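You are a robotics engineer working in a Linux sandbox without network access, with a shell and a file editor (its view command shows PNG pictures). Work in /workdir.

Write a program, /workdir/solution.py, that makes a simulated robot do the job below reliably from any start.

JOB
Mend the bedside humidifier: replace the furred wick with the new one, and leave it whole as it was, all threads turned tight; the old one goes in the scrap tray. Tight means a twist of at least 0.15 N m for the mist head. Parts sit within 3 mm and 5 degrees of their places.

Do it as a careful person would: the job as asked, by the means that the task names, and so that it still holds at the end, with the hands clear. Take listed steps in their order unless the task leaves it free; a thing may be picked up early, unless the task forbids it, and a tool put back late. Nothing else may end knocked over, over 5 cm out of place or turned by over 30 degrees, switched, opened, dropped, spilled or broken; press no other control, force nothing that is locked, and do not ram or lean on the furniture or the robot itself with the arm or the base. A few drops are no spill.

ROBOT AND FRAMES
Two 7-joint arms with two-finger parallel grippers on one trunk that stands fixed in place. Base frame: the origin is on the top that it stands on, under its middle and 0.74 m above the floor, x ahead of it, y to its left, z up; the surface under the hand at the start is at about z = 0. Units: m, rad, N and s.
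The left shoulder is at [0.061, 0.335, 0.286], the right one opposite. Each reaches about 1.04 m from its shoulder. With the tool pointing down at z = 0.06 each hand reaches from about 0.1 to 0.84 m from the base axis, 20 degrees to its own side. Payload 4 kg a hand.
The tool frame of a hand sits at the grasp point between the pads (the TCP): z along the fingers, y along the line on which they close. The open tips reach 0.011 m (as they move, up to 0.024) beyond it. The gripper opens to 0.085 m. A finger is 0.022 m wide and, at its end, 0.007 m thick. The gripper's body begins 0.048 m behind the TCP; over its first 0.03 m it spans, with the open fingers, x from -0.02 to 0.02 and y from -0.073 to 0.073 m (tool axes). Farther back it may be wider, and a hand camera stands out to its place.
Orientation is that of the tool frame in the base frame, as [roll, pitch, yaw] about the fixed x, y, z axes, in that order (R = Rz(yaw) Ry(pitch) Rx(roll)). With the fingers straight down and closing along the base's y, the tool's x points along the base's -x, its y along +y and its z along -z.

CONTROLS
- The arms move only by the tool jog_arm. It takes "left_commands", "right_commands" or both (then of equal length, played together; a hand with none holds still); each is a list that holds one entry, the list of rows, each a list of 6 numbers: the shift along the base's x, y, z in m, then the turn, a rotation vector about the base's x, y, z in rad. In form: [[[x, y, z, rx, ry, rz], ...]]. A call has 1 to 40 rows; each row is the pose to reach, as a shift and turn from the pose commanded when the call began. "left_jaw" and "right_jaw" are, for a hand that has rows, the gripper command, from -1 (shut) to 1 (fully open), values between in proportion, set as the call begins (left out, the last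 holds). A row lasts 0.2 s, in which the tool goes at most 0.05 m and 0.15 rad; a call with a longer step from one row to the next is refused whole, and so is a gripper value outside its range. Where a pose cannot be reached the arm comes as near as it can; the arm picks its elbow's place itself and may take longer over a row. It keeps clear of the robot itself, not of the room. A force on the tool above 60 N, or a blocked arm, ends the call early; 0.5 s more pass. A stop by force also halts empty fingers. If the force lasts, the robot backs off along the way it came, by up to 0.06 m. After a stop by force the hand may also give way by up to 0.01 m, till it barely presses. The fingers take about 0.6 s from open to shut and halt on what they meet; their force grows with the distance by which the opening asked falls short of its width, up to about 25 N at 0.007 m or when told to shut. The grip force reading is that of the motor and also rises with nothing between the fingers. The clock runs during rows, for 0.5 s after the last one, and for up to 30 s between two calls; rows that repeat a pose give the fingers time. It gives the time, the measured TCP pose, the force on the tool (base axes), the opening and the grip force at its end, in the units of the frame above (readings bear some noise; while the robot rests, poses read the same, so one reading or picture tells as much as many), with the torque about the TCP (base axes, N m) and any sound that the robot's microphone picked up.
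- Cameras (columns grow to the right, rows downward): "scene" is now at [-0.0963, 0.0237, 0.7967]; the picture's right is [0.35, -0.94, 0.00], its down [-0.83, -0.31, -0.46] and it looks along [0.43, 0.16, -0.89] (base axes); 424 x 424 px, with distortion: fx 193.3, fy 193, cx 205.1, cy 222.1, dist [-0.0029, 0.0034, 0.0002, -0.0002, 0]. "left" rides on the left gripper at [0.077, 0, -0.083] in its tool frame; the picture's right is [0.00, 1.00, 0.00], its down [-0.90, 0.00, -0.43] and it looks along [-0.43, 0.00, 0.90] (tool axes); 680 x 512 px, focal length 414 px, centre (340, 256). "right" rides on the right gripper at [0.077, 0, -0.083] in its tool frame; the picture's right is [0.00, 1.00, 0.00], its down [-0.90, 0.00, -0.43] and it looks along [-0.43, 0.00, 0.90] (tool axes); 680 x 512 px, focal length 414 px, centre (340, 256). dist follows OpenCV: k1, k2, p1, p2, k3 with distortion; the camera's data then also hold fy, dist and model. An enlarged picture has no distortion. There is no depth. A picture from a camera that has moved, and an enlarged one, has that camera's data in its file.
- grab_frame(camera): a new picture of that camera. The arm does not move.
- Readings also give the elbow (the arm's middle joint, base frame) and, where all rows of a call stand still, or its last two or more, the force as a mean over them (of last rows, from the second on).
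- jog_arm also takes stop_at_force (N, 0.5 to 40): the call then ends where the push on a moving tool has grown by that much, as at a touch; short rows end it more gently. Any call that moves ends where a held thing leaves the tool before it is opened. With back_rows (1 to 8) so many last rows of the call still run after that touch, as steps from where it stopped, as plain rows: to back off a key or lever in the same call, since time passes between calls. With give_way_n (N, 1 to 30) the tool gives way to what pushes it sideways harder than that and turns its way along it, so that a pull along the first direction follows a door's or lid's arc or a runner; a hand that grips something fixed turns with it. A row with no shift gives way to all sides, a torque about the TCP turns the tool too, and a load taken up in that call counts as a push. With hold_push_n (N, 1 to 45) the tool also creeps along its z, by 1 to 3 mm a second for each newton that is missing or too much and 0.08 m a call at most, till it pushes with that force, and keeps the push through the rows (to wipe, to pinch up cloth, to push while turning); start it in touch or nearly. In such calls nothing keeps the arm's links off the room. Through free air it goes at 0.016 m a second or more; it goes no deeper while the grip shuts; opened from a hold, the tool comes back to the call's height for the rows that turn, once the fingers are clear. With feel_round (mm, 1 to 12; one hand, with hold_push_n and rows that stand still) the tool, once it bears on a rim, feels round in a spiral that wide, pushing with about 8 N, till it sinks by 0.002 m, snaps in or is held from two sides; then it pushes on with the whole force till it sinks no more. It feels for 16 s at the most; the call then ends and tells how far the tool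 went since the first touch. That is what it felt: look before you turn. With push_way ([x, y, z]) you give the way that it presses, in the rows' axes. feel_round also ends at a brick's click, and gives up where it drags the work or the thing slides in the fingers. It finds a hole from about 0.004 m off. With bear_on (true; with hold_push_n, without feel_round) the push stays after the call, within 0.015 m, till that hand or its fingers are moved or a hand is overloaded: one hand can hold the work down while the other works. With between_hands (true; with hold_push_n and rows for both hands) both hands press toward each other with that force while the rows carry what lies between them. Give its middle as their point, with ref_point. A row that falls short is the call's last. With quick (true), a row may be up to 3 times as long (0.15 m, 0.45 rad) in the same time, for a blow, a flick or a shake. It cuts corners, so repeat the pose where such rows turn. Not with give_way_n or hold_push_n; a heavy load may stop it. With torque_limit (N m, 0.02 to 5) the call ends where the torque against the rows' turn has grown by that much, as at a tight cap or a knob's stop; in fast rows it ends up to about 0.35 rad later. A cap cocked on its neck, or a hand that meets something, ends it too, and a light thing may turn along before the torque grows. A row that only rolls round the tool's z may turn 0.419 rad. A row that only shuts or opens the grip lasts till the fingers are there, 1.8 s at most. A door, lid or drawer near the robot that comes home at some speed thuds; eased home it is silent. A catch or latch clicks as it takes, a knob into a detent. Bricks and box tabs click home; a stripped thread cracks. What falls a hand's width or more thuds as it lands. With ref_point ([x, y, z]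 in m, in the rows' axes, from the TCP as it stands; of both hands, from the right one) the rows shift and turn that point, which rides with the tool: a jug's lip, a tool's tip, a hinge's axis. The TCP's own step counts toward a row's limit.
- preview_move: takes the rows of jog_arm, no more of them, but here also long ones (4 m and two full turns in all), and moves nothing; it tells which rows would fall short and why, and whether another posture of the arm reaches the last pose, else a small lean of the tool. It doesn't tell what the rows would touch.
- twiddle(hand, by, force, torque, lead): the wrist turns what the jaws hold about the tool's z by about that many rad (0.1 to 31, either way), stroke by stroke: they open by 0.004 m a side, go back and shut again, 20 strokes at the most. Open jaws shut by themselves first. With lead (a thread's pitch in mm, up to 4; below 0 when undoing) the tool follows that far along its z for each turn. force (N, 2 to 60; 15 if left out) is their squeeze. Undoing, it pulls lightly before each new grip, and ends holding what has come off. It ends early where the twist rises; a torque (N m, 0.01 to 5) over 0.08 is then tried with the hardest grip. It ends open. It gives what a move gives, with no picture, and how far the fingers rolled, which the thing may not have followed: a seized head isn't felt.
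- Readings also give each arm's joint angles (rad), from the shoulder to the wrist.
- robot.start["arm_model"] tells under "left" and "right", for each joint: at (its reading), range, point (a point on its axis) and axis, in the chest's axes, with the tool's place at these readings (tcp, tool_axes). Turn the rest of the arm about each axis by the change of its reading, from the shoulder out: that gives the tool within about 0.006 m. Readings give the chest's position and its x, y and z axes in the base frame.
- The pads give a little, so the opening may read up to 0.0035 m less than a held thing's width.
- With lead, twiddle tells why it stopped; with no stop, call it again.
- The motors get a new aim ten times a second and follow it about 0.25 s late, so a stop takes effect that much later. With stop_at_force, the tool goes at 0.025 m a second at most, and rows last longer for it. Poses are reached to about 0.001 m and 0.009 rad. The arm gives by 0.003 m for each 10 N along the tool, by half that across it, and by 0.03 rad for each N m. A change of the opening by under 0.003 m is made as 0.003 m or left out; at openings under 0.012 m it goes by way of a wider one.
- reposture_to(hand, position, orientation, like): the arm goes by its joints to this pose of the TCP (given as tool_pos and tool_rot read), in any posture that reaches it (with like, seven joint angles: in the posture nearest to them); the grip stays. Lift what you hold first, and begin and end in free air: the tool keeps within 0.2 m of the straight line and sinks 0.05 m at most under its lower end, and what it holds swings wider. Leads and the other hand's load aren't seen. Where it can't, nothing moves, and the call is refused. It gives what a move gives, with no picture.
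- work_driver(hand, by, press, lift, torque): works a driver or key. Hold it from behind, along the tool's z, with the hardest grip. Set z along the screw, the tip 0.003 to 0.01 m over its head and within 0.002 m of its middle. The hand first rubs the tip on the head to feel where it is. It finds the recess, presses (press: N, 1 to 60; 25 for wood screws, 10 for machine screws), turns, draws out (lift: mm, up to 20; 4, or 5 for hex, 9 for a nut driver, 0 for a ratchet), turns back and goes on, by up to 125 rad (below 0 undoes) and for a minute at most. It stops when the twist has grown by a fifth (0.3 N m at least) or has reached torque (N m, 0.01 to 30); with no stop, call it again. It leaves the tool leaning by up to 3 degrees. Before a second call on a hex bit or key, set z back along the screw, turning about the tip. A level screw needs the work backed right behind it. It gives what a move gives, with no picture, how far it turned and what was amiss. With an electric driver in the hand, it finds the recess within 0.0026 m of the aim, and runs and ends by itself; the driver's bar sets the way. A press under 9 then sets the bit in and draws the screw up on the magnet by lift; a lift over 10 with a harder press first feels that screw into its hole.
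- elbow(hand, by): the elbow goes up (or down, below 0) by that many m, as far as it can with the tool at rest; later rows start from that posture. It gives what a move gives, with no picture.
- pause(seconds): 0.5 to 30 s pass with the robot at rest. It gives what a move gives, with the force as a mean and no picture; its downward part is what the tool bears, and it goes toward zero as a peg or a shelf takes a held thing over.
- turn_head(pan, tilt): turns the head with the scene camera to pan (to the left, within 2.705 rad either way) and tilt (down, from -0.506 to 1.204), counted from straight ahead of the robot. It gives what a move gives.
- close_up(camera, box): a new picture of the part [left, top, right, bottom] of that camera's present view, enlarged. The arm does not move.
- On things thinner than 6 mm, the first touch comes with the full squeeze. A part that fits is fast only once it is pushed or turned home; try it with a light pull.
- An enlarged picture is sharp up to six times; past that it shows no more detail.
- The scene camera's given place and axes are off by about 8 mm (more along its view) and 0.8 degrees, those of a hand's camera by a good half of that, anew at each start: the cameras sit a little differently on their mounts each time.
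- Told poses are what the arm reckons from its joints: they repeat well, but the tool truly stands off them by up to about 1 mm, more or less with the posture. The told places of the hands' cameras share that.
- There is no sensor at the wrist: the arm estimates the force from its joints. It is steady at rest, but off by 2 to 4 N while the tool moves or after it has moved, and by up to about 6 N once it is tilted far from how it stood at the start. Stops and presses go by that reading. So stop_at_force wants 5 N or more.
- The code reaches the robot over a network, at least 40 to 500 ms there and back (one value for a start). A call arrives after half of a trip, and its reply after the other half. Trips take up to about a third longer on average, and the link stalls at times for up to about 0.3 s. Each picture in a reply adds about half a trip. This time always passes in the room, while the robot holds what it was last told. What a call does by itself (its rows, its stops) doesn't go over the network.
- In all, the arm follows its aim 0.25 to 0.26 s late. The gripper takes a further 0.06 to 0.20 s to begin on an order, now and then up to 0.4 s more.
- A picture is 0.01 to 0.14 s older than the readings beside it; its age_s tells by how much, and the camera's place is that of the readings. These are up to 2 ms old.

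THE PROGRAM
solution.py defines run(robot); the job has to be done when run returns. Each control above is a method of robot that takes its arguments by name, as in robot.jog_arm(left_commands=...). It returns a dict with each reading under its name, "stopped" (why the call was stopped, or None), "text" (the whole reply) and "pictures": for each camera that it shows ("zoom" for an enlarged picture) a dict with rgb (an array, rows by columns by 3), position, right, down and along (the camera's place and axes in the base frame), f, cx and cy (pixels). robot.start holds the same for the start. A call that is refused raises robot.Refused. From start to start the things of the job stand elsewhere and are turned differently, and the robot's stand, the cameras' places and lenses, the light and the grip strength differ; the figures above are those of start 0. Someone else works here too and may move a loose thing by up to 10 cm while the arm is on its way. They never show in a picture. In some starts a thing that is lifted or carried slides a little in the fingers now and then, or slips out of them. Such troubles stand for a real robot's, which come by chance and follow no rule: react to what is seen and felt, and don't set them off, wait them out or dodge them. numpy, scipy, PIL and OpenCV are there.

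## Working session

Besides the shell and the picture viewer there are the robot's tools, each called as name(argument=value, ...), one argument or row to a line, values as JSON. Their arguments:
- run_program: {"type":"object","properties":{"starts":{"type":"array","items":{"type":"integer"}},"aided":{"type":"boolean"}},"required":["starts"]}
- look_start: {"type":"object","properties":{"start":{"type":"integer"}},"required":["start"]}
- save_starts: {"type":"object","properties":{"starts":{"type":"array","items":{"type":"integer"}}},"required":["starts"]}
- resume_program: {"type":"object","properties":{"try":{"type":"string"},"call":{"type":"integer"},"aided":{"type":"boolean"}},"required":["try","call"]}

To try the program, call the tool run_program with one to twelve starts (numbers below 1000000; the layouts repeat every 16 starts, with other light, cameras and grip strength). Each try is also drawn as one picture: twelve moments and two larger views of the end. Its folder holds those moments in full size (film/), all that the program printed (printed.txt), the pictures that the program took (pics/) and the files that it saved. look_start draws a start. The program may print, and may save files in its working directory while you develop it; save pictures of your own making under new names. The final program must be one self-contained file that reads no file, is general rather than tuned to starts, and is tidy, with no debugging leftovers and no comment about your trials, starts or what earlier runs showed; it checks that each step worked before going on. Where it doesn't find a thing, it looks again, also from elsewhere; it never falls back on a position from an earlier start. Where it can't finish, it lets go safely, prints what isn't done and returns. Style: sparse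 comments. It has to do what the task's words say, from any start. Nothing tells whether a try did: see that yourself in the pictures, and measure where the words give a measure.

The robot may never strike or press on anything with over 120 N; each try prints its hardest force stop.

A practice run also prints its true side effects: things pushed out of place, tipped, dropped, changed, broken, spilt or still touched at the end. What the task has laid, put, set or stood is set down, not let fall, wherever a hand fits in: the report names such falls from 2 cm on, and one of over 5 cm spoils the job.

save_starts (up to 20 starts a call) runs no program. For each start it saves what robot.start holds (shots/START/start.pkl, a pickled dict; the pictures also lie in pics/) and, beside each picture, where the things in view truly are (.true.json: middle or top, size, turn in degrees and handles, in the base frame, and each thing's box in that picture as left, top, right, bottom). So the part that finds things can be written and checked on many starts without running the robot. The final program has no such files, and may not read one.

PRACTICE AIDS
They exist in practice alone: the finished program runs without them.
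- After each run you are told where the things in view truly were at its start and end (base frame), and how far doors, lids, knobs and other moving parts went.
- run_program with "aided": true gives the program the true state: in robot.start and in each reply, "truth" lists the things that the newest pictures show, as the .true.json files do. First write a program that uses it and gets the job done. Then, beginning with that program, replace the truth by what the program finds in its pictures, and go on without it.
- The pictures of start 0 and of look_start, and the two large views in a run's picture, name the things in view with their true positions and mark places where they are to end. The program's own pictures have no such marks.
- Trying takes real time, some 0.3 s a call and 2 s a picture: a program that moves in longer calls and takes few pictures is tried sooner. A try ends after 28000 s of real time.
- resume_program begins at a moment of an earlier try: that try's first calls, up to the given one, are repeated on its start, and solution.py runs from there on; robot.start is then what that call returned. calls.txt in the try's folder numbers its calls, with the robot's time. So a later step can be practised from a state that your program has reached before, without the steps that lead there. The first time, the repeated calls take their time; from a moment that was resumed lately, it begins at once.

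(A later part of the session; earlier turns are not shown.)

```bash
cd /workdir; for s in 0 2 14 15; do echo == $s; cat runs/012_start$s/log.txt | cut -c1-260; done; cat dev/mont.py dev/pio.py dev/pr.sh summ.py
```

```text
== 0
('', 'left', 1.3, [0.4196, 0.4785, 0.4198], [0.099, 0.192, 0.642, 1.314, -0.115, 1.67, -2.621], None)
('', 'right', 2.8, [0.3421, 0.056, 0.4202], [0.923, 0.414, -0.026, 0.97, 0.01, 1.758, 2.196], None)
('rep', 'left', 11.2, [0.3001, 0.5999, 0.3997], [-0.792, 0.112, 0.063, 1.442, -0.005, 1.59, 0.003], None)
('rep', 'right', 18.5, [0.3003, -0.5997, 0.4001], [-0.82, 0.112, 0.03, 1.44, -0.003, 1.592, 0.003], None)
('rep', 'left', 25.1, [0.3378, 0.1608, 0.38], [0.183, 0.038, -0.375, 1.59, 0.016, 1.513, -0.01], None)
('', 'left', 28.7, [0.3383, 0.1613, 0.3795], [0.312, 0.042, -0.433, 1.606, 0.215, 1.518, -1.714], None)
('', 'left', 31.0, [0.3383, 0.1608, 0.2197], [0.225, 0.176, -0.367, 1.984, 0.075, 1.002, -1.651], None)
('', 'left', 34.9, [0.3375, 0.1611, 0.2006], [0.009, 0.234, -0.632, 2.025, 0.168, 0.935, -0.178], None)
('', 'left', 38.8, [0.338, 0.1611, 0.2204], [-0.278, 0.281, -1.002, 1.979, 0.276, 1.025, 1.269], None)
('', 'left', 40.5, [0.3377, 0.1608, 0.3001], [-0.386, 0.154, -1.051, 1.799, 0.14, 1.265, 1.415], None)
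('', 'left', 44.6, [0.3994, 0.3824, 0.2401], [-0.654, 0.208, -0.586, 1.895, 0.126, 1.075, 0.358], None)
('', 'left', 48.9, [0.1057, 0.0748, 0.25], [-0.244, -0.265, -1.325, 2.075, -0.281, 1.147, 0.941], None)
('', 'left', 50.9, [0.1069, 0.0752, 0.1592], [-0.738, -0.358, -1.787, 2.265, -0.468, 0.855, 1.15], None)
== 2
('', 'left', 1.2, [0.3283, 0.1124, 0.4202], [0.305, 0.093, -0.419, 1.407, 0.038, 1.648, 2.421], None)
('', 'right', 2.5, [0.3497, -0.2602, 0.4205], [1.976, -0.435, 1.143, 1.56, 0.403, 1.752, 2.347], None)
('rep', 'left', 10.6, [0.2998, 0.6, 0.3999], [-0.805, 0.11, 0.051, 1.445, -0.007, 1.587, 0.009], None)
('rep', 'right', 18.9, [0.2997, -0.6003, 0.4], [-0.784, 0.112, 0.073, 1.442, -0.005, 1.59, 0.009], None)
('rep', 'left', 28.5, [0.3846, -0.0573, 0.3801], [1.054, 0.48, 0.349, 1.011, -0.159, 1.676, 0.117], None)
('', 'left', 32.8, [0.3853, -0.0566, 0.3802], [1.358, 0.518, 0.719, 1.04, -0.138, 1.651, -1.361], None)
('', 'left', 35.6, [0.3847, -0.0571, 0.2188], [1.257, 0.585, 0.644, 1.443, -0.356, 1.232, -1.271], None)
('', 'left', 40.0, [0.386, -0.0567, 0.201], [1.023, 0.557, 0.251, 1.461, -0.143, 1.143, 0.124], None)
('', 'left', 44.5, [0.3842, -0.0572, 0.2201], [0.787, 0.541, -0.14, 1.417, 0.079, 1.19, 1.508], None)
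('', 'left', 46.7, [0.3856, -0.0567, 0.2999], [0.78, 0.49, -0.154, 1.239, 0.073, 1.419, 1.515], None)
('', 'left', 50.6, [0.3334, 0.1204, 0.2399], [0.721, 0.162, 0.086, 1.911, -0.019, 1.066, 0.531], None)
('', 'left', 55.2, [0.1592, -0.2335, 0.2497], [1.311, 0.686, -0.176, 1.065, 0.113, 1.403, 0.429], None)
('', 'left', 57.0, [0.1588, -0.2337, 0.2366], [1.326, 0.689, -0.141, 1.096, 0.091, 1.363, 0.442], None)
== 14
('', 'left', 1.3, [0.3594, 0.2436, 0.4204], [-0.269, 0.009, -0.548, 1.489, 0.005, 1.641, 2.862], None)
('', 'right', 3.0, [0.4132, -0.1211, 0.4207], [0.072, 0.295, -0.677, 1.211, 0.187, 1.691, 2.442], None)
('rep', 'left', 12.3, [0.2998, 0.6001, 0.3992], [-0.801, 0.113, 0.056, 1.44, -0.007, 1.592, 0.01], None)
('rep', 'right', 20.3, [0.2998, -0.5997, 0.4001], [-0.799, 0.11, 0.059, 1.442, -0.01, 1.59, 0.014], None)
('rep', 'left', 27.7, [0.5655, 0.1076, 0.3801], [0.415, 0.623, 0.003, 0.75, 0.0, 1.773, 0.0], None)
('', 'left', 31.5, [0.5641, 0.1076, 0.3795], [0.674, 0.609, 0.353, 0.815, 0.005, 1.723, -1.468], None)
('', 'left', 34.0, [0.5658, 0.1086, 0.2206], [0.56, 0.649, 0.281, 1.23, -0.175, 1.29, -1.438], None)
('', 'left', 38.0, [0.5651, 0.1082, 0.2001], [0.372, 0.661, -0.068, 1.264, 0.04, 1.222, -0.028], None)
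('', 'left', 42.1, [0.5649, 0.1082, 0.2196], [0.175, 0.684, -0.452, 1.227, 0.29, 1.29, 1.372], None)
('', 'left', 43.9, [0.5646, 0.1076, 0.3008], [0.199, 0.646, -0.459, 1.026, 0.271, 1.527, 1.4], None)
('', 'left', 47.5, [0.6797, 0.1475, 0.2388], [0.237, 0.923, -0.162, 0.634, 0.126, 1.597, 0.4], None)
('', 'left', 50.7, [0.4295, 0.0986, 0.2506], [0.339, 0.368, -0.309, 1.611, 0.124, 1.173, 0.389], None)
('', 'left', 52.8, [0.4302, 0.0988, 0.1597], [0.353, 0.485, -0.286, 1.761, 0.164, 0.918, 0.354], None)
== 15
('', 'left', 1.6, [0.3639, 0.5641, 0.4203], [-0.255, 0.171, 0.511, 1.325, -0.084, 1.667, -2.389], None)
('', 'right', 2.9, [0.3456, 0.0083, 0.4208], [0.845, 0.318, -0.035, 1.112, 0.012, 1.712, 2.265], None)
('rep', 'left', 10.5, [0.3004, 0.6001, 0.4002], [-0.766, 0.113, 0.098, 1.44, -0.014, 1.593, 0.009], None)
('rep', 'right', 17.8, [0.2999, -0.6001, 0.4002], [-0.773, 0.11, 0.087, 1.442, -0.01, 1.59, 0.009], None)
('rep', 'left', 21.8, [0.3264, 0.3248, 0.3793], [-0.218, -0.112, -0.201, 1.728, -0.021, 1.522, 0.04], None)
('', 'left', 25.1, [0.3276, 0.3259, 0.3805], [-0.311, -0.106, -0.471, 1.728, 0.147, 1.52, -1.649], None)
('', 'left', 26.9, [0.327, 0.3247, 0.2202], [-0.354, 0.033, -0.384, 2.138, 0.023, 0.977, -1.595], None)
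('', 'left', 30.4, [0.3268, 0.3244, 0.1994], [-0.393, 0.073, -0.429, 2.182, 0.037, 0.897, -0.033], None)
('', 'left', 33.8, [0.3278, 0.3251, 0.2204], [-0.449, 0.037, -0.476, 2.136, 0.024, 0.976, 1.541], None)
('', 'left', 35.0, [0.3261, 0.3252, 0.3004], [-0.466, -0.079, -0.431, 1.95, -0.04, 1.26, 1.641], None)
('', 'left', 38.1, [0.455, 0.4308, 0.239], [-0.483, 0.326, -0.305, 1.714, 0.108, 1.124, 0.391], None)
('', 'left', 41.5, [0.2507, 0.0756, 0.2511], [0.147, 0.175, -0.892, 1.932, 0.155, 1.108, 0.325], None)
('', 'left', 43.0, [0.2514, 0.0758, 0.1596], [0.279, 0.342, -0.799, 2.114, 0.332, 0.812, 0.152], None)
import sys
from PIL import Image
out=sys.argv[1]; cols=int(sys.argv[2]); sc=float(sys.argv[3]); fs=sys.argv[4:]
ims=[Image.open(f).convert('RGB') for f in fs]
w=int(max(i.width for i in ims)*sc); h=int(max(i.height for i in ims)*sc)
W=Image.new('RGB',(w*cols,h*((len(ims)+cols-1)//cols)))
for k,i in enumerate(ims): W.paste(i.resize((int(i.width*sc),int(i.height*sc)),Image.LANCZOS),((k%cols)*w,(k//cols)*h))
W.save(out)
import json, numpy as np
from PIL import Image
def load(f):
    f=f[:-4] if f.endswith('.png') else f
    p={k:(np.array(v) if isinstance(v,list) else v) for k,v in json.load(open(f+'.json')).items()}
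    p['rgb']=np.array(Image.open(f+'.png').convert('RGB')); return p
cat $(ls -d /workdir/runs/* | tail -1)/printed.txt | cut -c1-${1:-260} | sed 's/\[0.112, 0.112, 0.092\]//; s/\[0.044, 0.044, 0.034\]//; s/\[0.022, 0.022, 0.086\]//;s/\[0.112, 0.112, 0.082\]//' | awk '/truth/{printf "%s",$0; next}{printf "\n%s",$0}' | sed 's/truth humidifier//g; s/truth//g; s/  */ /g; s/the force on the tool changed.*/FORCE/'
import json,pickle,sys,glob,os
for s in sorted(int(os.path.basename(d)) for d in glob.glob('shots/*')):
    T={}
    for c in ['scene','left','right']:
        for t in json.load(open(f'shots/{s}/pics/000_{c}.true.json'))['things']:
            T[t['name']]=t
    st=pickle.load(open(f'shots/{s}/start.pkl','rb'))
    print('==',s,st['left_tool_pos'],st['right_tool_pos'],st['head pan, tilt'],st['chest position'],st['pictures']['scene']['position'],st['pictures']['scene']['f'],st['pictures']['left']['f'], st['pictures']['scene']['rgb'].shape)
    for n,t in sorted(T.items()):
        print('   ',n,t.get('centre',t.get('top')),t['size'],t['yaw'],t.get('foot_top_z'))
```

```bash
cd /workdir; cat > dev/ds.py <<'E'
import pickle,cv2,numpy as np,glob,os
def load(s,run='012'):
    D=pickle.load(open(f'/workdir/runs/{run}_start{s}/data.pkl','rb'))
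    for d in D: d['pic']['rgb']=cv2.imdecode(d['pic']['rgb'],1)
    return D
S=[0,1,2,6,7,9,11,14,15,21,24,29]
def save(f,rgb): cv2.imwrite(f,np.ascontiguousarray(rgb[...,::-1]))
def mont(ims,cols,sc=1.0):
    ims=[cv2.resize(i,None,fx=sc,fy=sc,interpolation=cv2.INTER_AREA if sc<1 else cv2.INTER_CUBIC) for i in ims]
    h=max(i.shape[0] for i in ims); w=max(i.shape[1] for i in ims)
    W=np.zeros((h*((len(ims)+cols-1)//cols),w*cols,3),np.uint8)
    for k,i in enumerate(ims): W[(k//cols)*h:(k//cols)*h+i.shape[0],(k%cols)*w:(k%cols)*w+i.shape[1]]=i
    return W
E
mkdir -p v; python3 - <<'E'
import sys; sys.path.insert(0,'dev')
from ds import *
A={s:load(s) for s in S}
save('v/sc.png',mont([A[s][0]['pic']['rgb'] for s in S],4))
save('v/sc2.png',mont([A[s][2]['pic']['rgb'] for s in S],4))
for d in A[0]: print(d['tag'],{k:(v if k!='rgb' else v.shape) for k,v in d['pic'].items()})
E
```

```text
scene {'position': array([-0.092 ,  0.    ,  0.7967]), 'right': array([ 1.e-04, -1.e+00,  0.e+00]), 'down': array([-8.903e-01, -1.000e-04, -4.554e-01]), 'along': array([ 4.554e-01,  1.000e-04, -8.903e-01]), 'f': 193.3, 'cx': 205.1, 'cy': 222.1, 'fy': 193.0, 'dist': array([-0.0029,  0.0034,  0.0002, -0.0002,  0.    ]), 'model': 'radial', 'age_s': 0.034, 'rgb': (424, 424, 3)}
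scene1 {'position': array([-0.092 ,  0.    ,  0.7967]), 'right': array([ 1.e-04, -1.e+00,  0.e+00]), 'down': array([-8.903e-01, -1.000e-04, -4.554e-01]), 'along': array([ 4.554e-01,  1.000e-04, -8.903e-01]), 'f': 193.3, 'cx': 205.0, 'cy': 222.0, 'age_s': 0.013, 'rgb': (424, 424, 3)}
scene2 {'position': array([-0.092 ,  0.    ,  0.7967]), 'right': array([ 1.e-04, -1.e+00,  0.e+00]), 'down': array([-8.903e-01, -1.000e-04, -4.554e-01]), 'along': array([ 4.554e-01,  1.000e-04, -8.903e-01]), 'f': 449.3, 'cx': 312.1, 'cy': 223.9, 'age_s': 0.02, 'rgb': (424, 424, 3)}
high {'position': array([0.4034, 0.1211, 0.462 ]), 'right': array([-0.5196, -0.8544, -0.001 ]), 'down': array([-0.7721,  0.469 ,  0.4289]), 'along': array([-0.3659,  0.2237, -0.9034]), 'f': 413.7, 'cx': 340.0, 'cy': 256.0, 'age_s': 0.025, 'rgb': (512, 680, 3)}
high {'position': array([0.3717, 0.2106, 0.475 ]), 'right': array([ 0.816 , -0.5781,  0.0039]), 'down': array([-0.5613, -0.7905,  0.2452]), 'along': array([-0.1387, -0.2023, -0.9695]), 'f': 413.7, 'cx': 340.0, 'cy': 256.0, 'age_s': 0.023, 'rgb': (512, 680, 3)}
cal {'position': array([0.3785, 0.2266, 0.3019]), 'right': array([ 0.8549, -0.5187, -0.0079]), 'down': array([-0.4656, -0.7738,  0.4294]), 'along': array([-0.2288, -0.3634, -0.9031]), 'f': 413.7, 'cx': 340.0, 'cy': 256.0, 'age_s': 0.03, 'rgb': (512, 680, 3)}
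cal {'position': array([0.4032, 0.1211, 0.2824]), 'right': array([-0.5209, -0.8536,  0.0027]), 'down': array([-0.7689,  0.4706,  0.4328]), 'along': array([-0.3707,  0.2233, -0.9015]), 'f': 413.7, 'cx': 340.0, 'cy': 256.0, 'age_s': 0.035, 'rgb': (512, 680, 3)}
cal {'position': array([0.2976, 0.0953, 0.3021]), 'right': array([-0.8543,  0.5197,  0.    ]), 'down': array([0.4693, 0.7714, 0.4297]), 'along': array([ 0.2233,  0.3671, -0.903 ]), 'f': 413.7, 'cx': 340.0, 'cy': 256.0, 'age_s': 0.023, 'rgb': (512, 680, 3)}
cal {'position': array([0.2972, 0.0953, 0.3818]), 'right': array([-8.551e-01,  5.184e-01, -2.000e-04]), 'down': array([0.4679, 0.772 , 0.4302]), 'along': array([ 0.2233,  0.3678, -0.9027]), 'f': 413.7, 'cx': 340.0, 'cy': 256.0, 'age_s': 0.02, 'rgb': (512, 680, 3)}
scrap tray {'position': array([0.4717, 0.3568, 0.322 ]), 'right': array([-0.3338, -0.9427,  0.0013]), 'down': array([-0.8508,  0.3019,  0.4301]), 'along': array([-0.4058,  0.1424, -0.9027]), 'f': 413.7, 'cx': 340.0, 'cy': 256.0, 'age_s': 0.018, 'rgb': (512, 680, 3)}
new wick {'position': array([0.0809, 0.0019, 0.332 ]), 'right': array([-9.487e-01,  3.163e-01, -5.000e-04]), 'down': array([0.2855, 0.8566, 0.4299]), 'along': array([ 0.1364,  0.4077, -0.9029]), 'f': 413.7, 'cx': 340.0, 'cy': 256.0, 'age_s': 0.039, 'rgb': (512, 680, 3)}
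new wick {'position': array([0.0821, 0.0016, 0.2412]), 'right': array([-0.9489,  0.3156,  0.0021]), 'down': array([0.2853, 0.8551, 0.4327]), 'along': array([ 0.1347,  0.4113, -0.9015]), 'f': 413.7, 'cx': 340.0, 'cy': 256.0, 'age_s': 0.019, 'rgb': (512, 680, 3)}
```

View /workdir/v/sc.png

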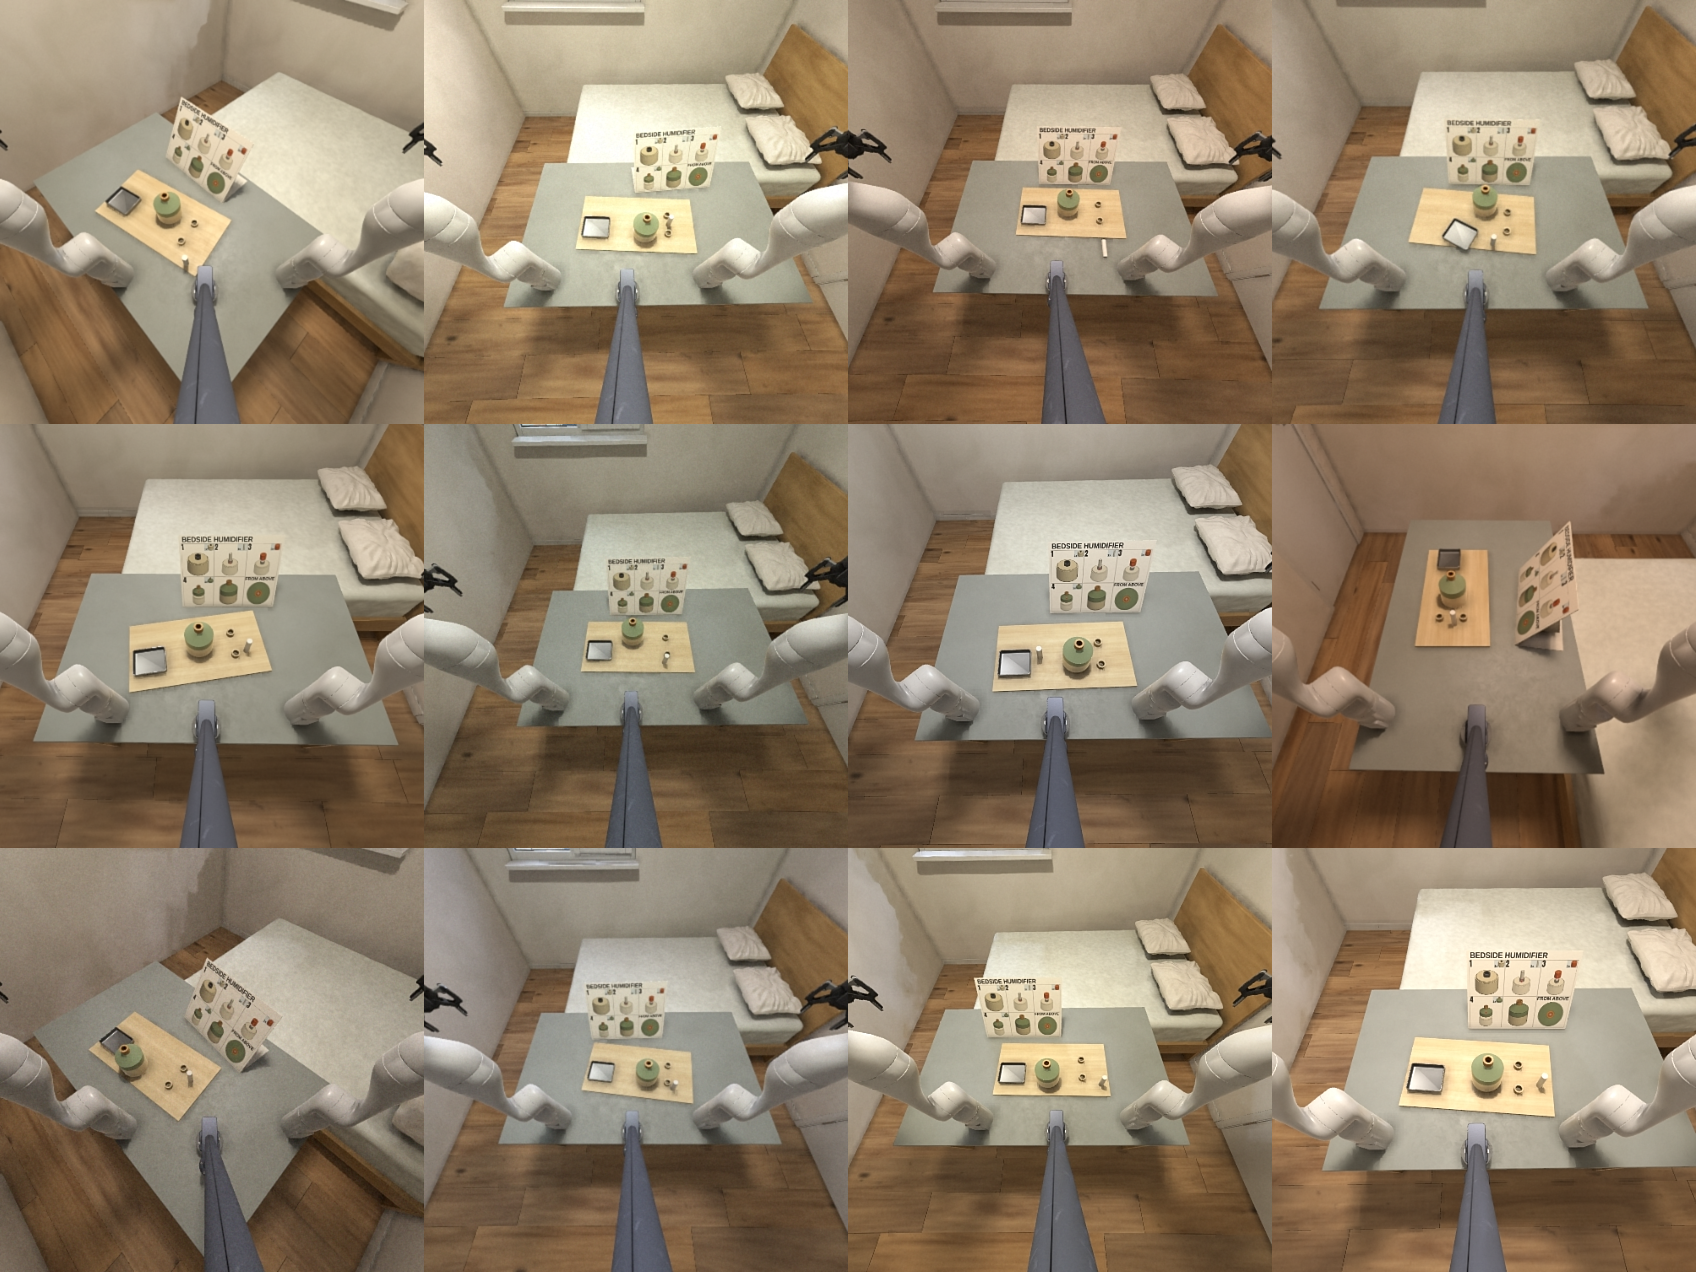

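View /workdir/v/sc2.png

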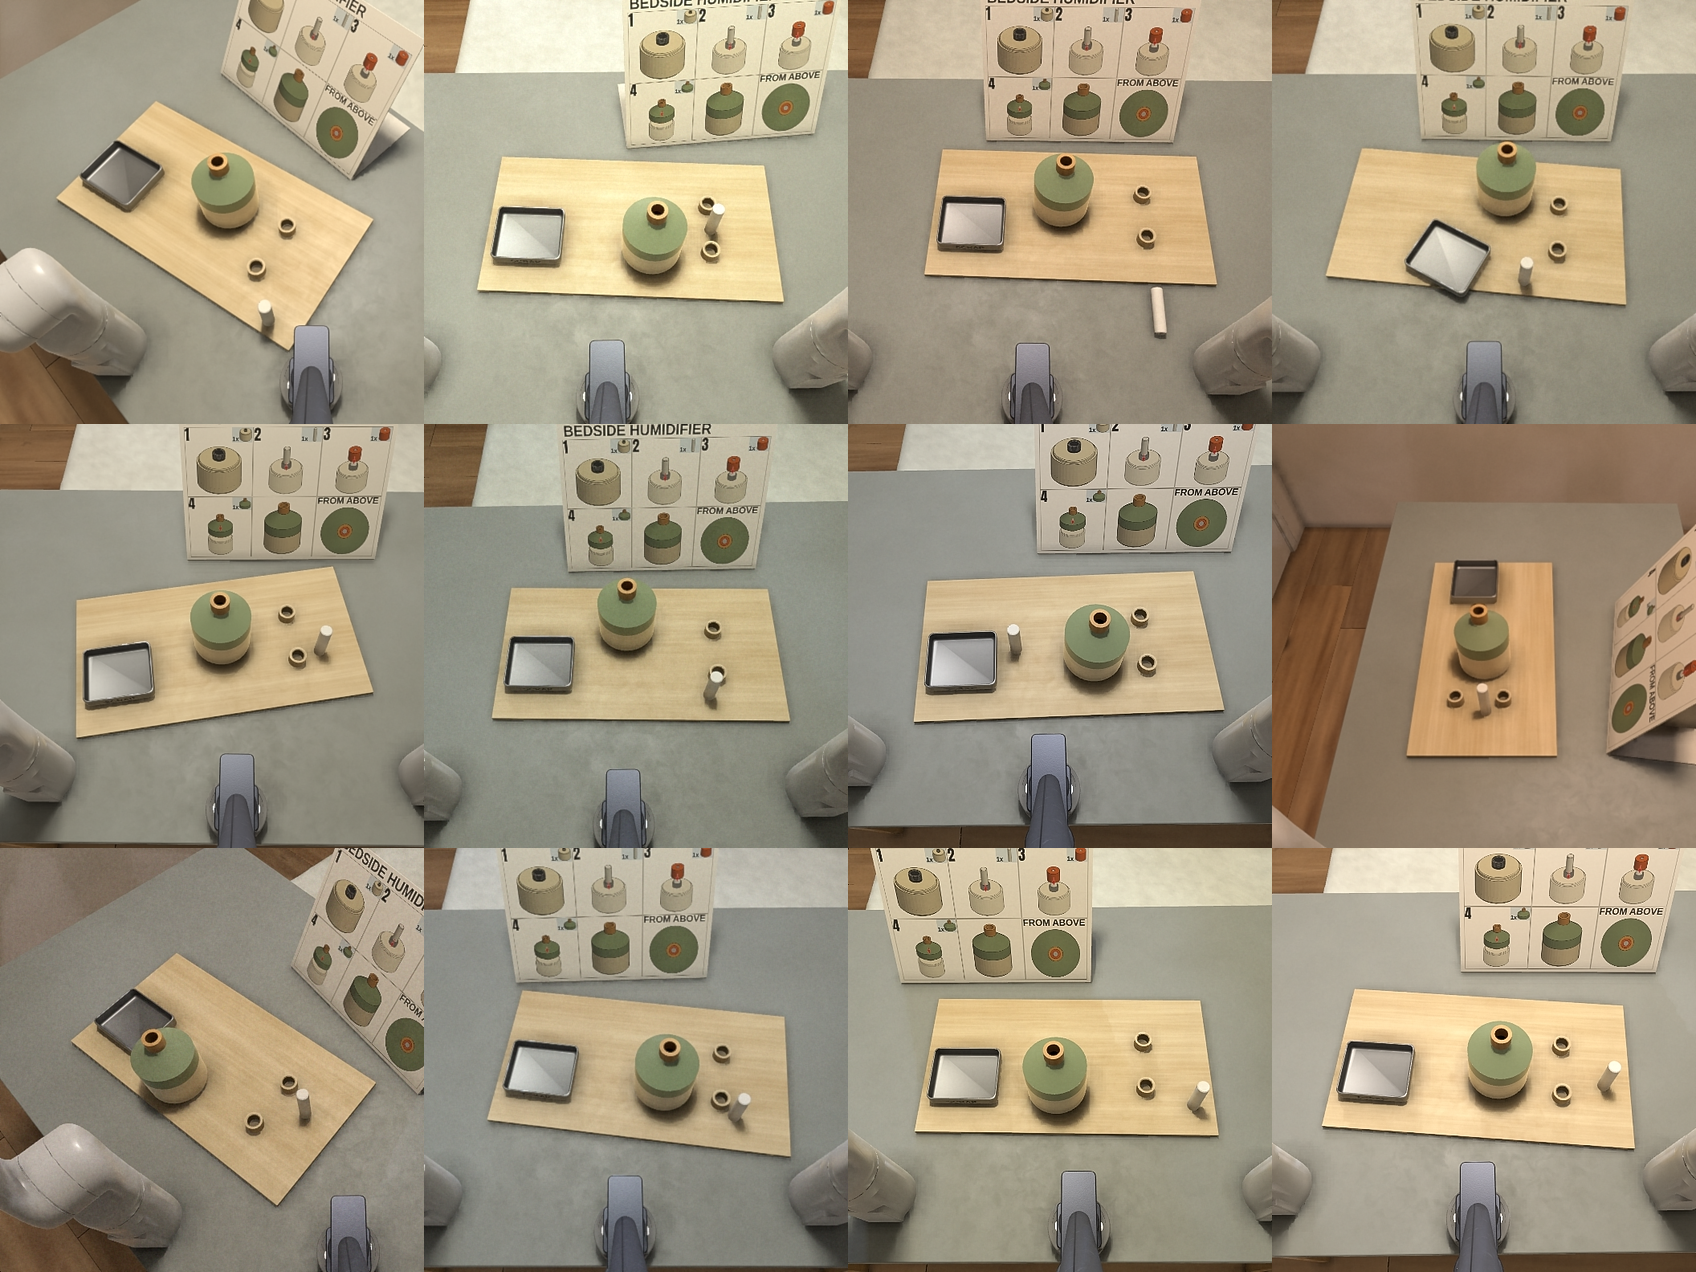

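```bash
cd /workdir; python3 - <<'E'
import sys; sys.path.insert(0,'dev')
from ds import *
A={s:load(s) for s in [0,2,14,9]}
save('v/h.png',mont([A[s][i]['pic']['rgb'] for s in A for i in (3,6,9,10,11)],5,0.55))
E
```

```text
(no output)
```

View /workdir/v/h.png

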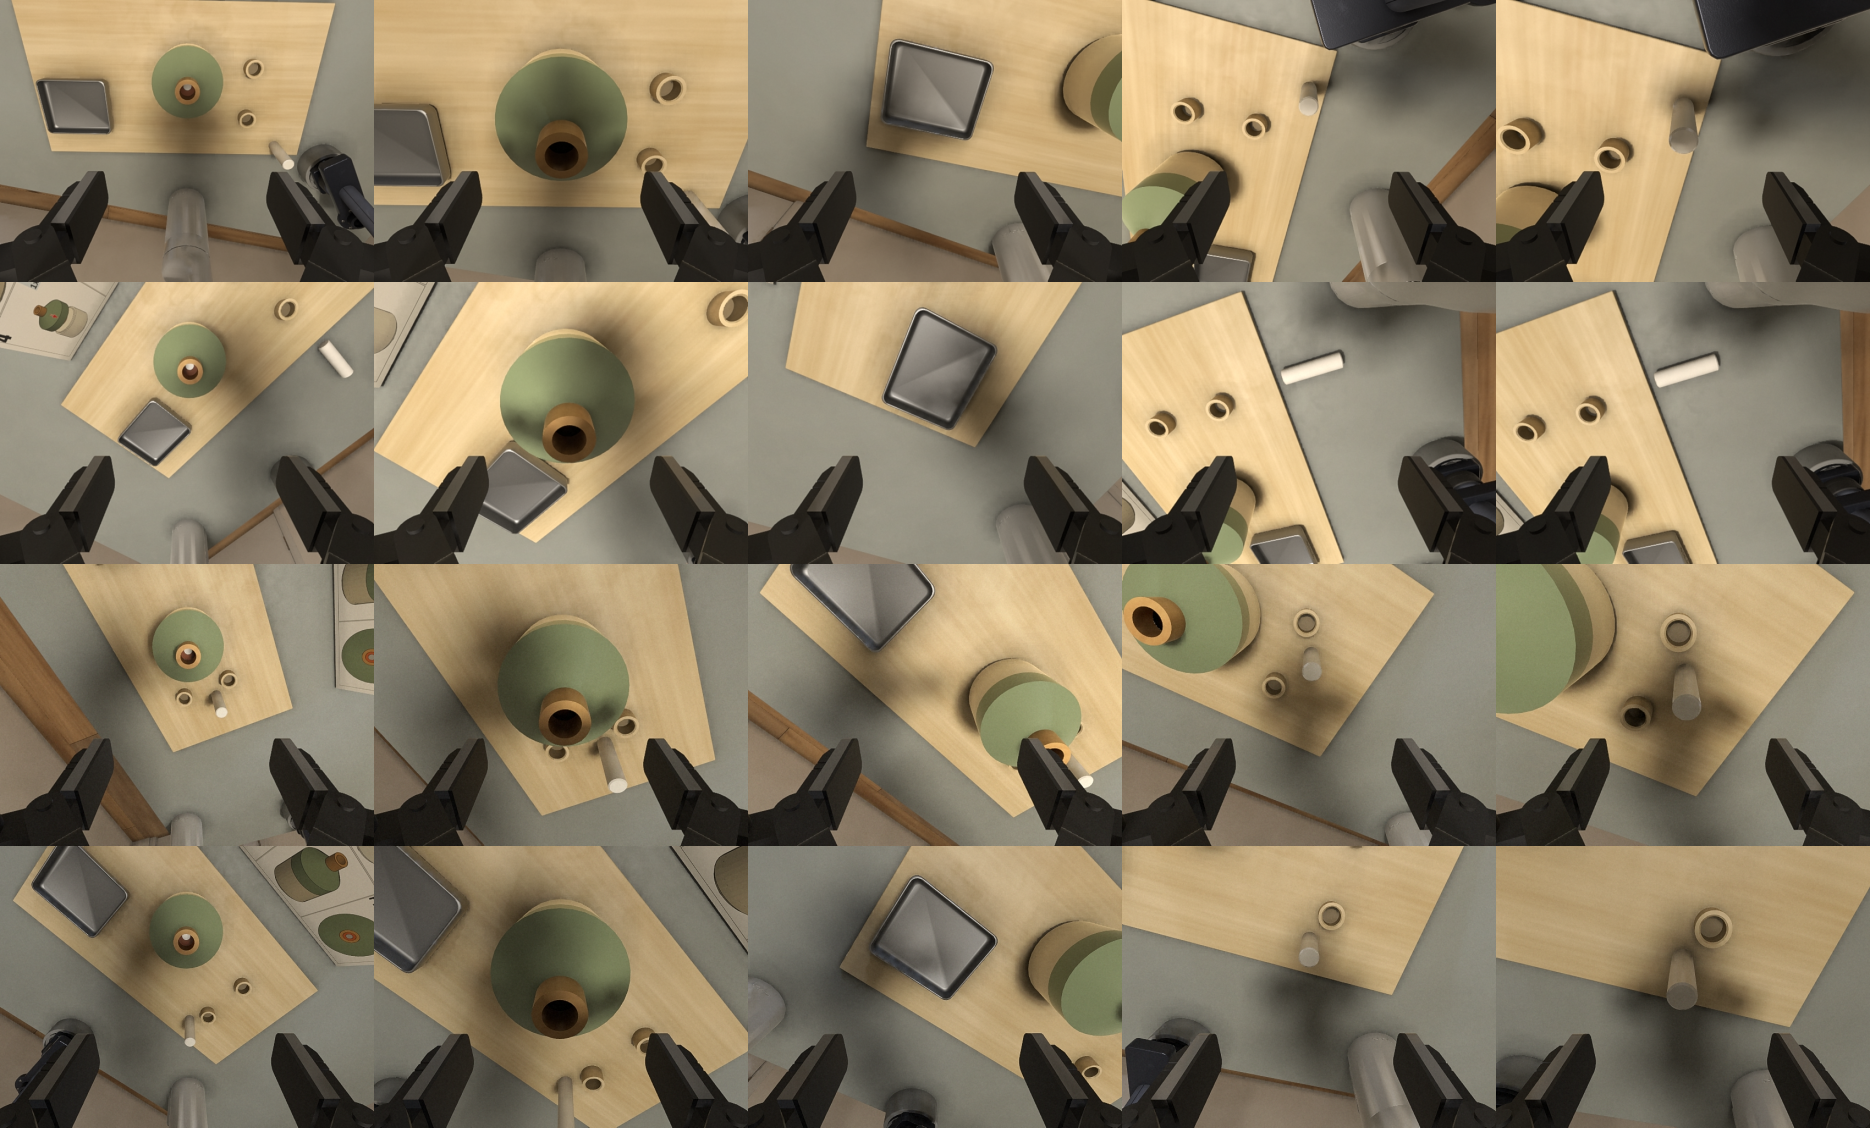

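```bash
cd /workdir; python3 - <<'E'
import sys; sys.path.insert(0,'dev')
from ds import *
import pickle
for s in S:
    D=load(s); a=D[0]['truth']; b=D[-1]['truth']
    print(s,[ (k,np.round(np.array(b[k].get('centre',b[k].get('top')))-np.array(a[k].get('centre',a[k].get('top'))),4).tolist()) for k in a if a[k].get('centre',a[k].get('top'))!=b[k].get('centre',b[k].get('top'))], D[0]['pic'].get('model'),D[0]['pic']['f'], list(D[3]['pic'].keys())[4:],D[3]['pic']['f'],D[3]['pic']['rgb'].shape)
for k,v in load(0)[2]['truth'].items(): print(k,v)
st=pickle.load(open('shots/0/start.pkl','rb')); print(st['arm_model']['left'])
E
ls runs/006_start12/pics runs/007_start12/pics runs/009_start12/pics runs/011_start3/pics | grep -v json | tr '\n' ' '
```

```text
0 [] radial 193.3 ['f', 'cx', 'cy', 'age_s', 'rgb'] 413.7 (512, 680, 3)
1 [] radial 178.5 ['f', 'cx', 'cy', 'age_s', 'rgb'] 413.7 (512, 680, 3)
2 [] radial 170.1 ['f', 'cx', 'cy', 'age_s', 'rgb'] 413.7 (512, 680, 3)
6 [] radial 190.9 ['f', 'cx', 'cy', 'age_s', 'rgb'] 413.7 (512, 680, 3)
7 [] radial 216.1 ['f', 'cx', 'cy', 'age_s', 'rgb'] 413.7 (512, 680, 3)
9 [] radial 172.8 ['f', 'cx', 'cy', 'age_s', 'rgb'] 413.7 (512, 680, 3)
11 [] radial 209.4 ['f', 'cx', 'cy', 'age_s', 'rgb'] 413.7 (512, 680, 3)
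14 [] radial 224.8 ['f', 'cx', 'cy', 'age_s', 'rgb'] 413.7 (512, 680, 3)
15 [] radial 195.6 ['f', 'cx', 'cy', 'age_s', 'rgb'] 413.7 (512, 680, 3)
21 [] radial 166.7 ['f', 'cx', 'cy', 'age_s', 'rgb'] 413.7 (512, 680, 3)
24 [] radial 174.5 ['f', 'cx', 'cy', 'age_s', 'rgb'] 413.7 (512, 680, 3)
29 [] radial 224.4 ['f', 'cx', 'cy', 'age_s', 'rgb'] 413.7 (512, 680, 3)
humidifier body {'name': 'humidifier body', 'centre': [0.338, 0.161, 0.056], 'size': [0.112, 0.112, 0.092], 'yaw': -131.0, 'tilt': 0, 'foot_top_z': [0.01, 0.102]}
new wick {'name': 'new wick', 'centre': [0.106, 0.075, 0.053], 'size': [0.022, 0.022, 0.086], 'yaw': -115.0, 'tilt': 0, 'foot_top_z': [0.01, 0.096]}
humidifier hood {'name': 'humidifier hood', 'centre': [0.338, 0.161, 0.119], 'size': [0.112, 0.112, 0.082], 'yaw': -131.0, 'tilt': 0, 'foot_top_z': [0.078, 0.16]}
mist head {'name': 'mist head', 'centre': [0.338, 0.161, 0.105], 'size': [0.044, 0.044, 0.034], 'yaw': -131.0, 'tilt': 0, 'foot_top_z': [0.088, 0.122]}
scrap tray inside {'name': 'scrap tray inside', 'top': [0.399, 0.382, 0.014], 'size': [0.124, 0.104], 'yaw': -122.0}
humidifier leaflet {'name': 'humidifier leaflet', 'centre': [0.618, 0.001, 0.133], 'size': [0.42, 0.193, 0.265], 'yaw': -135.0, 'tilt': 0, 'foot_top_z': [0.0, 0.265]}
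scrap tray {'name': 'scrap tray', 'centre': [0.399, 0.382, 0.023], 'size': [0.13, 0.11, 0.025], 'yaw': -122.0, 'tilt': 0, 'foot_top_z': [0.01, 0.035]}
humidifier parts board {'name': 'humidifier parts board', 'centre': [0.33, 0.196, 0.016], 'size': [0.56, 0.3, 0.032], 'yaw': -122.0, 'tilt': 0, 'foot_top_z': [0.0, 0.032]}
{'at': [0.09617, 0.27105, 0.62954, 1.44496, -0.1583, 1.47585, -2.61171], 'range': [[-3.05433, 3.05433], [-2.19911, 2.19911], [-3.05433, 3.05433], [0.03491, 2.53073], [-3.05433, 3.05433], [-2.04204, 2.04204], [-3.05433, 3.05433]], 'point': [[0.06, 0.33, -0.1283], [0.0605, 0.3354, 0.0], [0.1172, 0.3363, 0.2027], [0.1764, 0.3254, 0.4044], [0.3584, 0.425, 0.3839], [0.4495, 0.4782, 0.374], [0.4497, 0.4783, 0.2065]], 'axis': [[0.0, 0.0, -1.0], [0.0961, 0.9954, 0.0], [0.2665, -0.0257, 0.9635], [-0.487, 0.859, 0.1576], [0.8586, 0.504, -0.0937], [-0.5062, 0.8624, 0.0007], [0.0006, 0.0012, -1.0]], 'slides': [False, False, False, False, False, False, False], 'tcp': [0.4498, 0.4784, 0.0645], 'tool_axes': [[-1.0, -0.0008, -0.0006], [-0.0008, 1.0, 0.0012], [0.0006, 0.0012, -1.0]]}
runs/006_start12/pics: 055_left.png 058_left.png 061_left.png 064_left.png 067_left.png 070_left.png 073_left.png 074_zoom.png 076_left.png 077_zoom.png  runs/007_start12/pics: 079_zoom.png 082_left.png 085_left.png 088_left.png 091_left.png 094_left.png 096_left.png 099_left.png  runs/009_start12/pics: 080_zoom.png 088_right.png 091_right.png 092_zoom.png 098_right.png 099_zoom.png 100_left.png 103_left.png 108_left.png 113_left.png 117_left.png  runs/011_start3/pics: 000_left.png 000_right.png 000_scene.png 004_scene.png 006_right.png 009_right.png 015_right.png 019_right.png 026_right.png 028_right.png 039_right.png 043_right.png 050_right.png 
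```

```bash
cd /workdir; python3 dev/mont.py v/a.png 4 0.7 runs/011_start3/pics/0{09,15,19,26,28,39,43,50}_right.png runs/009_start12/pics/0{80,92,99}_zoom.png runs/007_start12/pics/079_zoom.png; python3 dev/mont.py v/b.png 4 0.7 runs/006_start12/pics/0{61,67,73,76}_left.png runs/006_start12/pics/07{4,7}_zoom.png runs/007_start12/pics/0{88,96}_left.png
```

```text
(no output)
```

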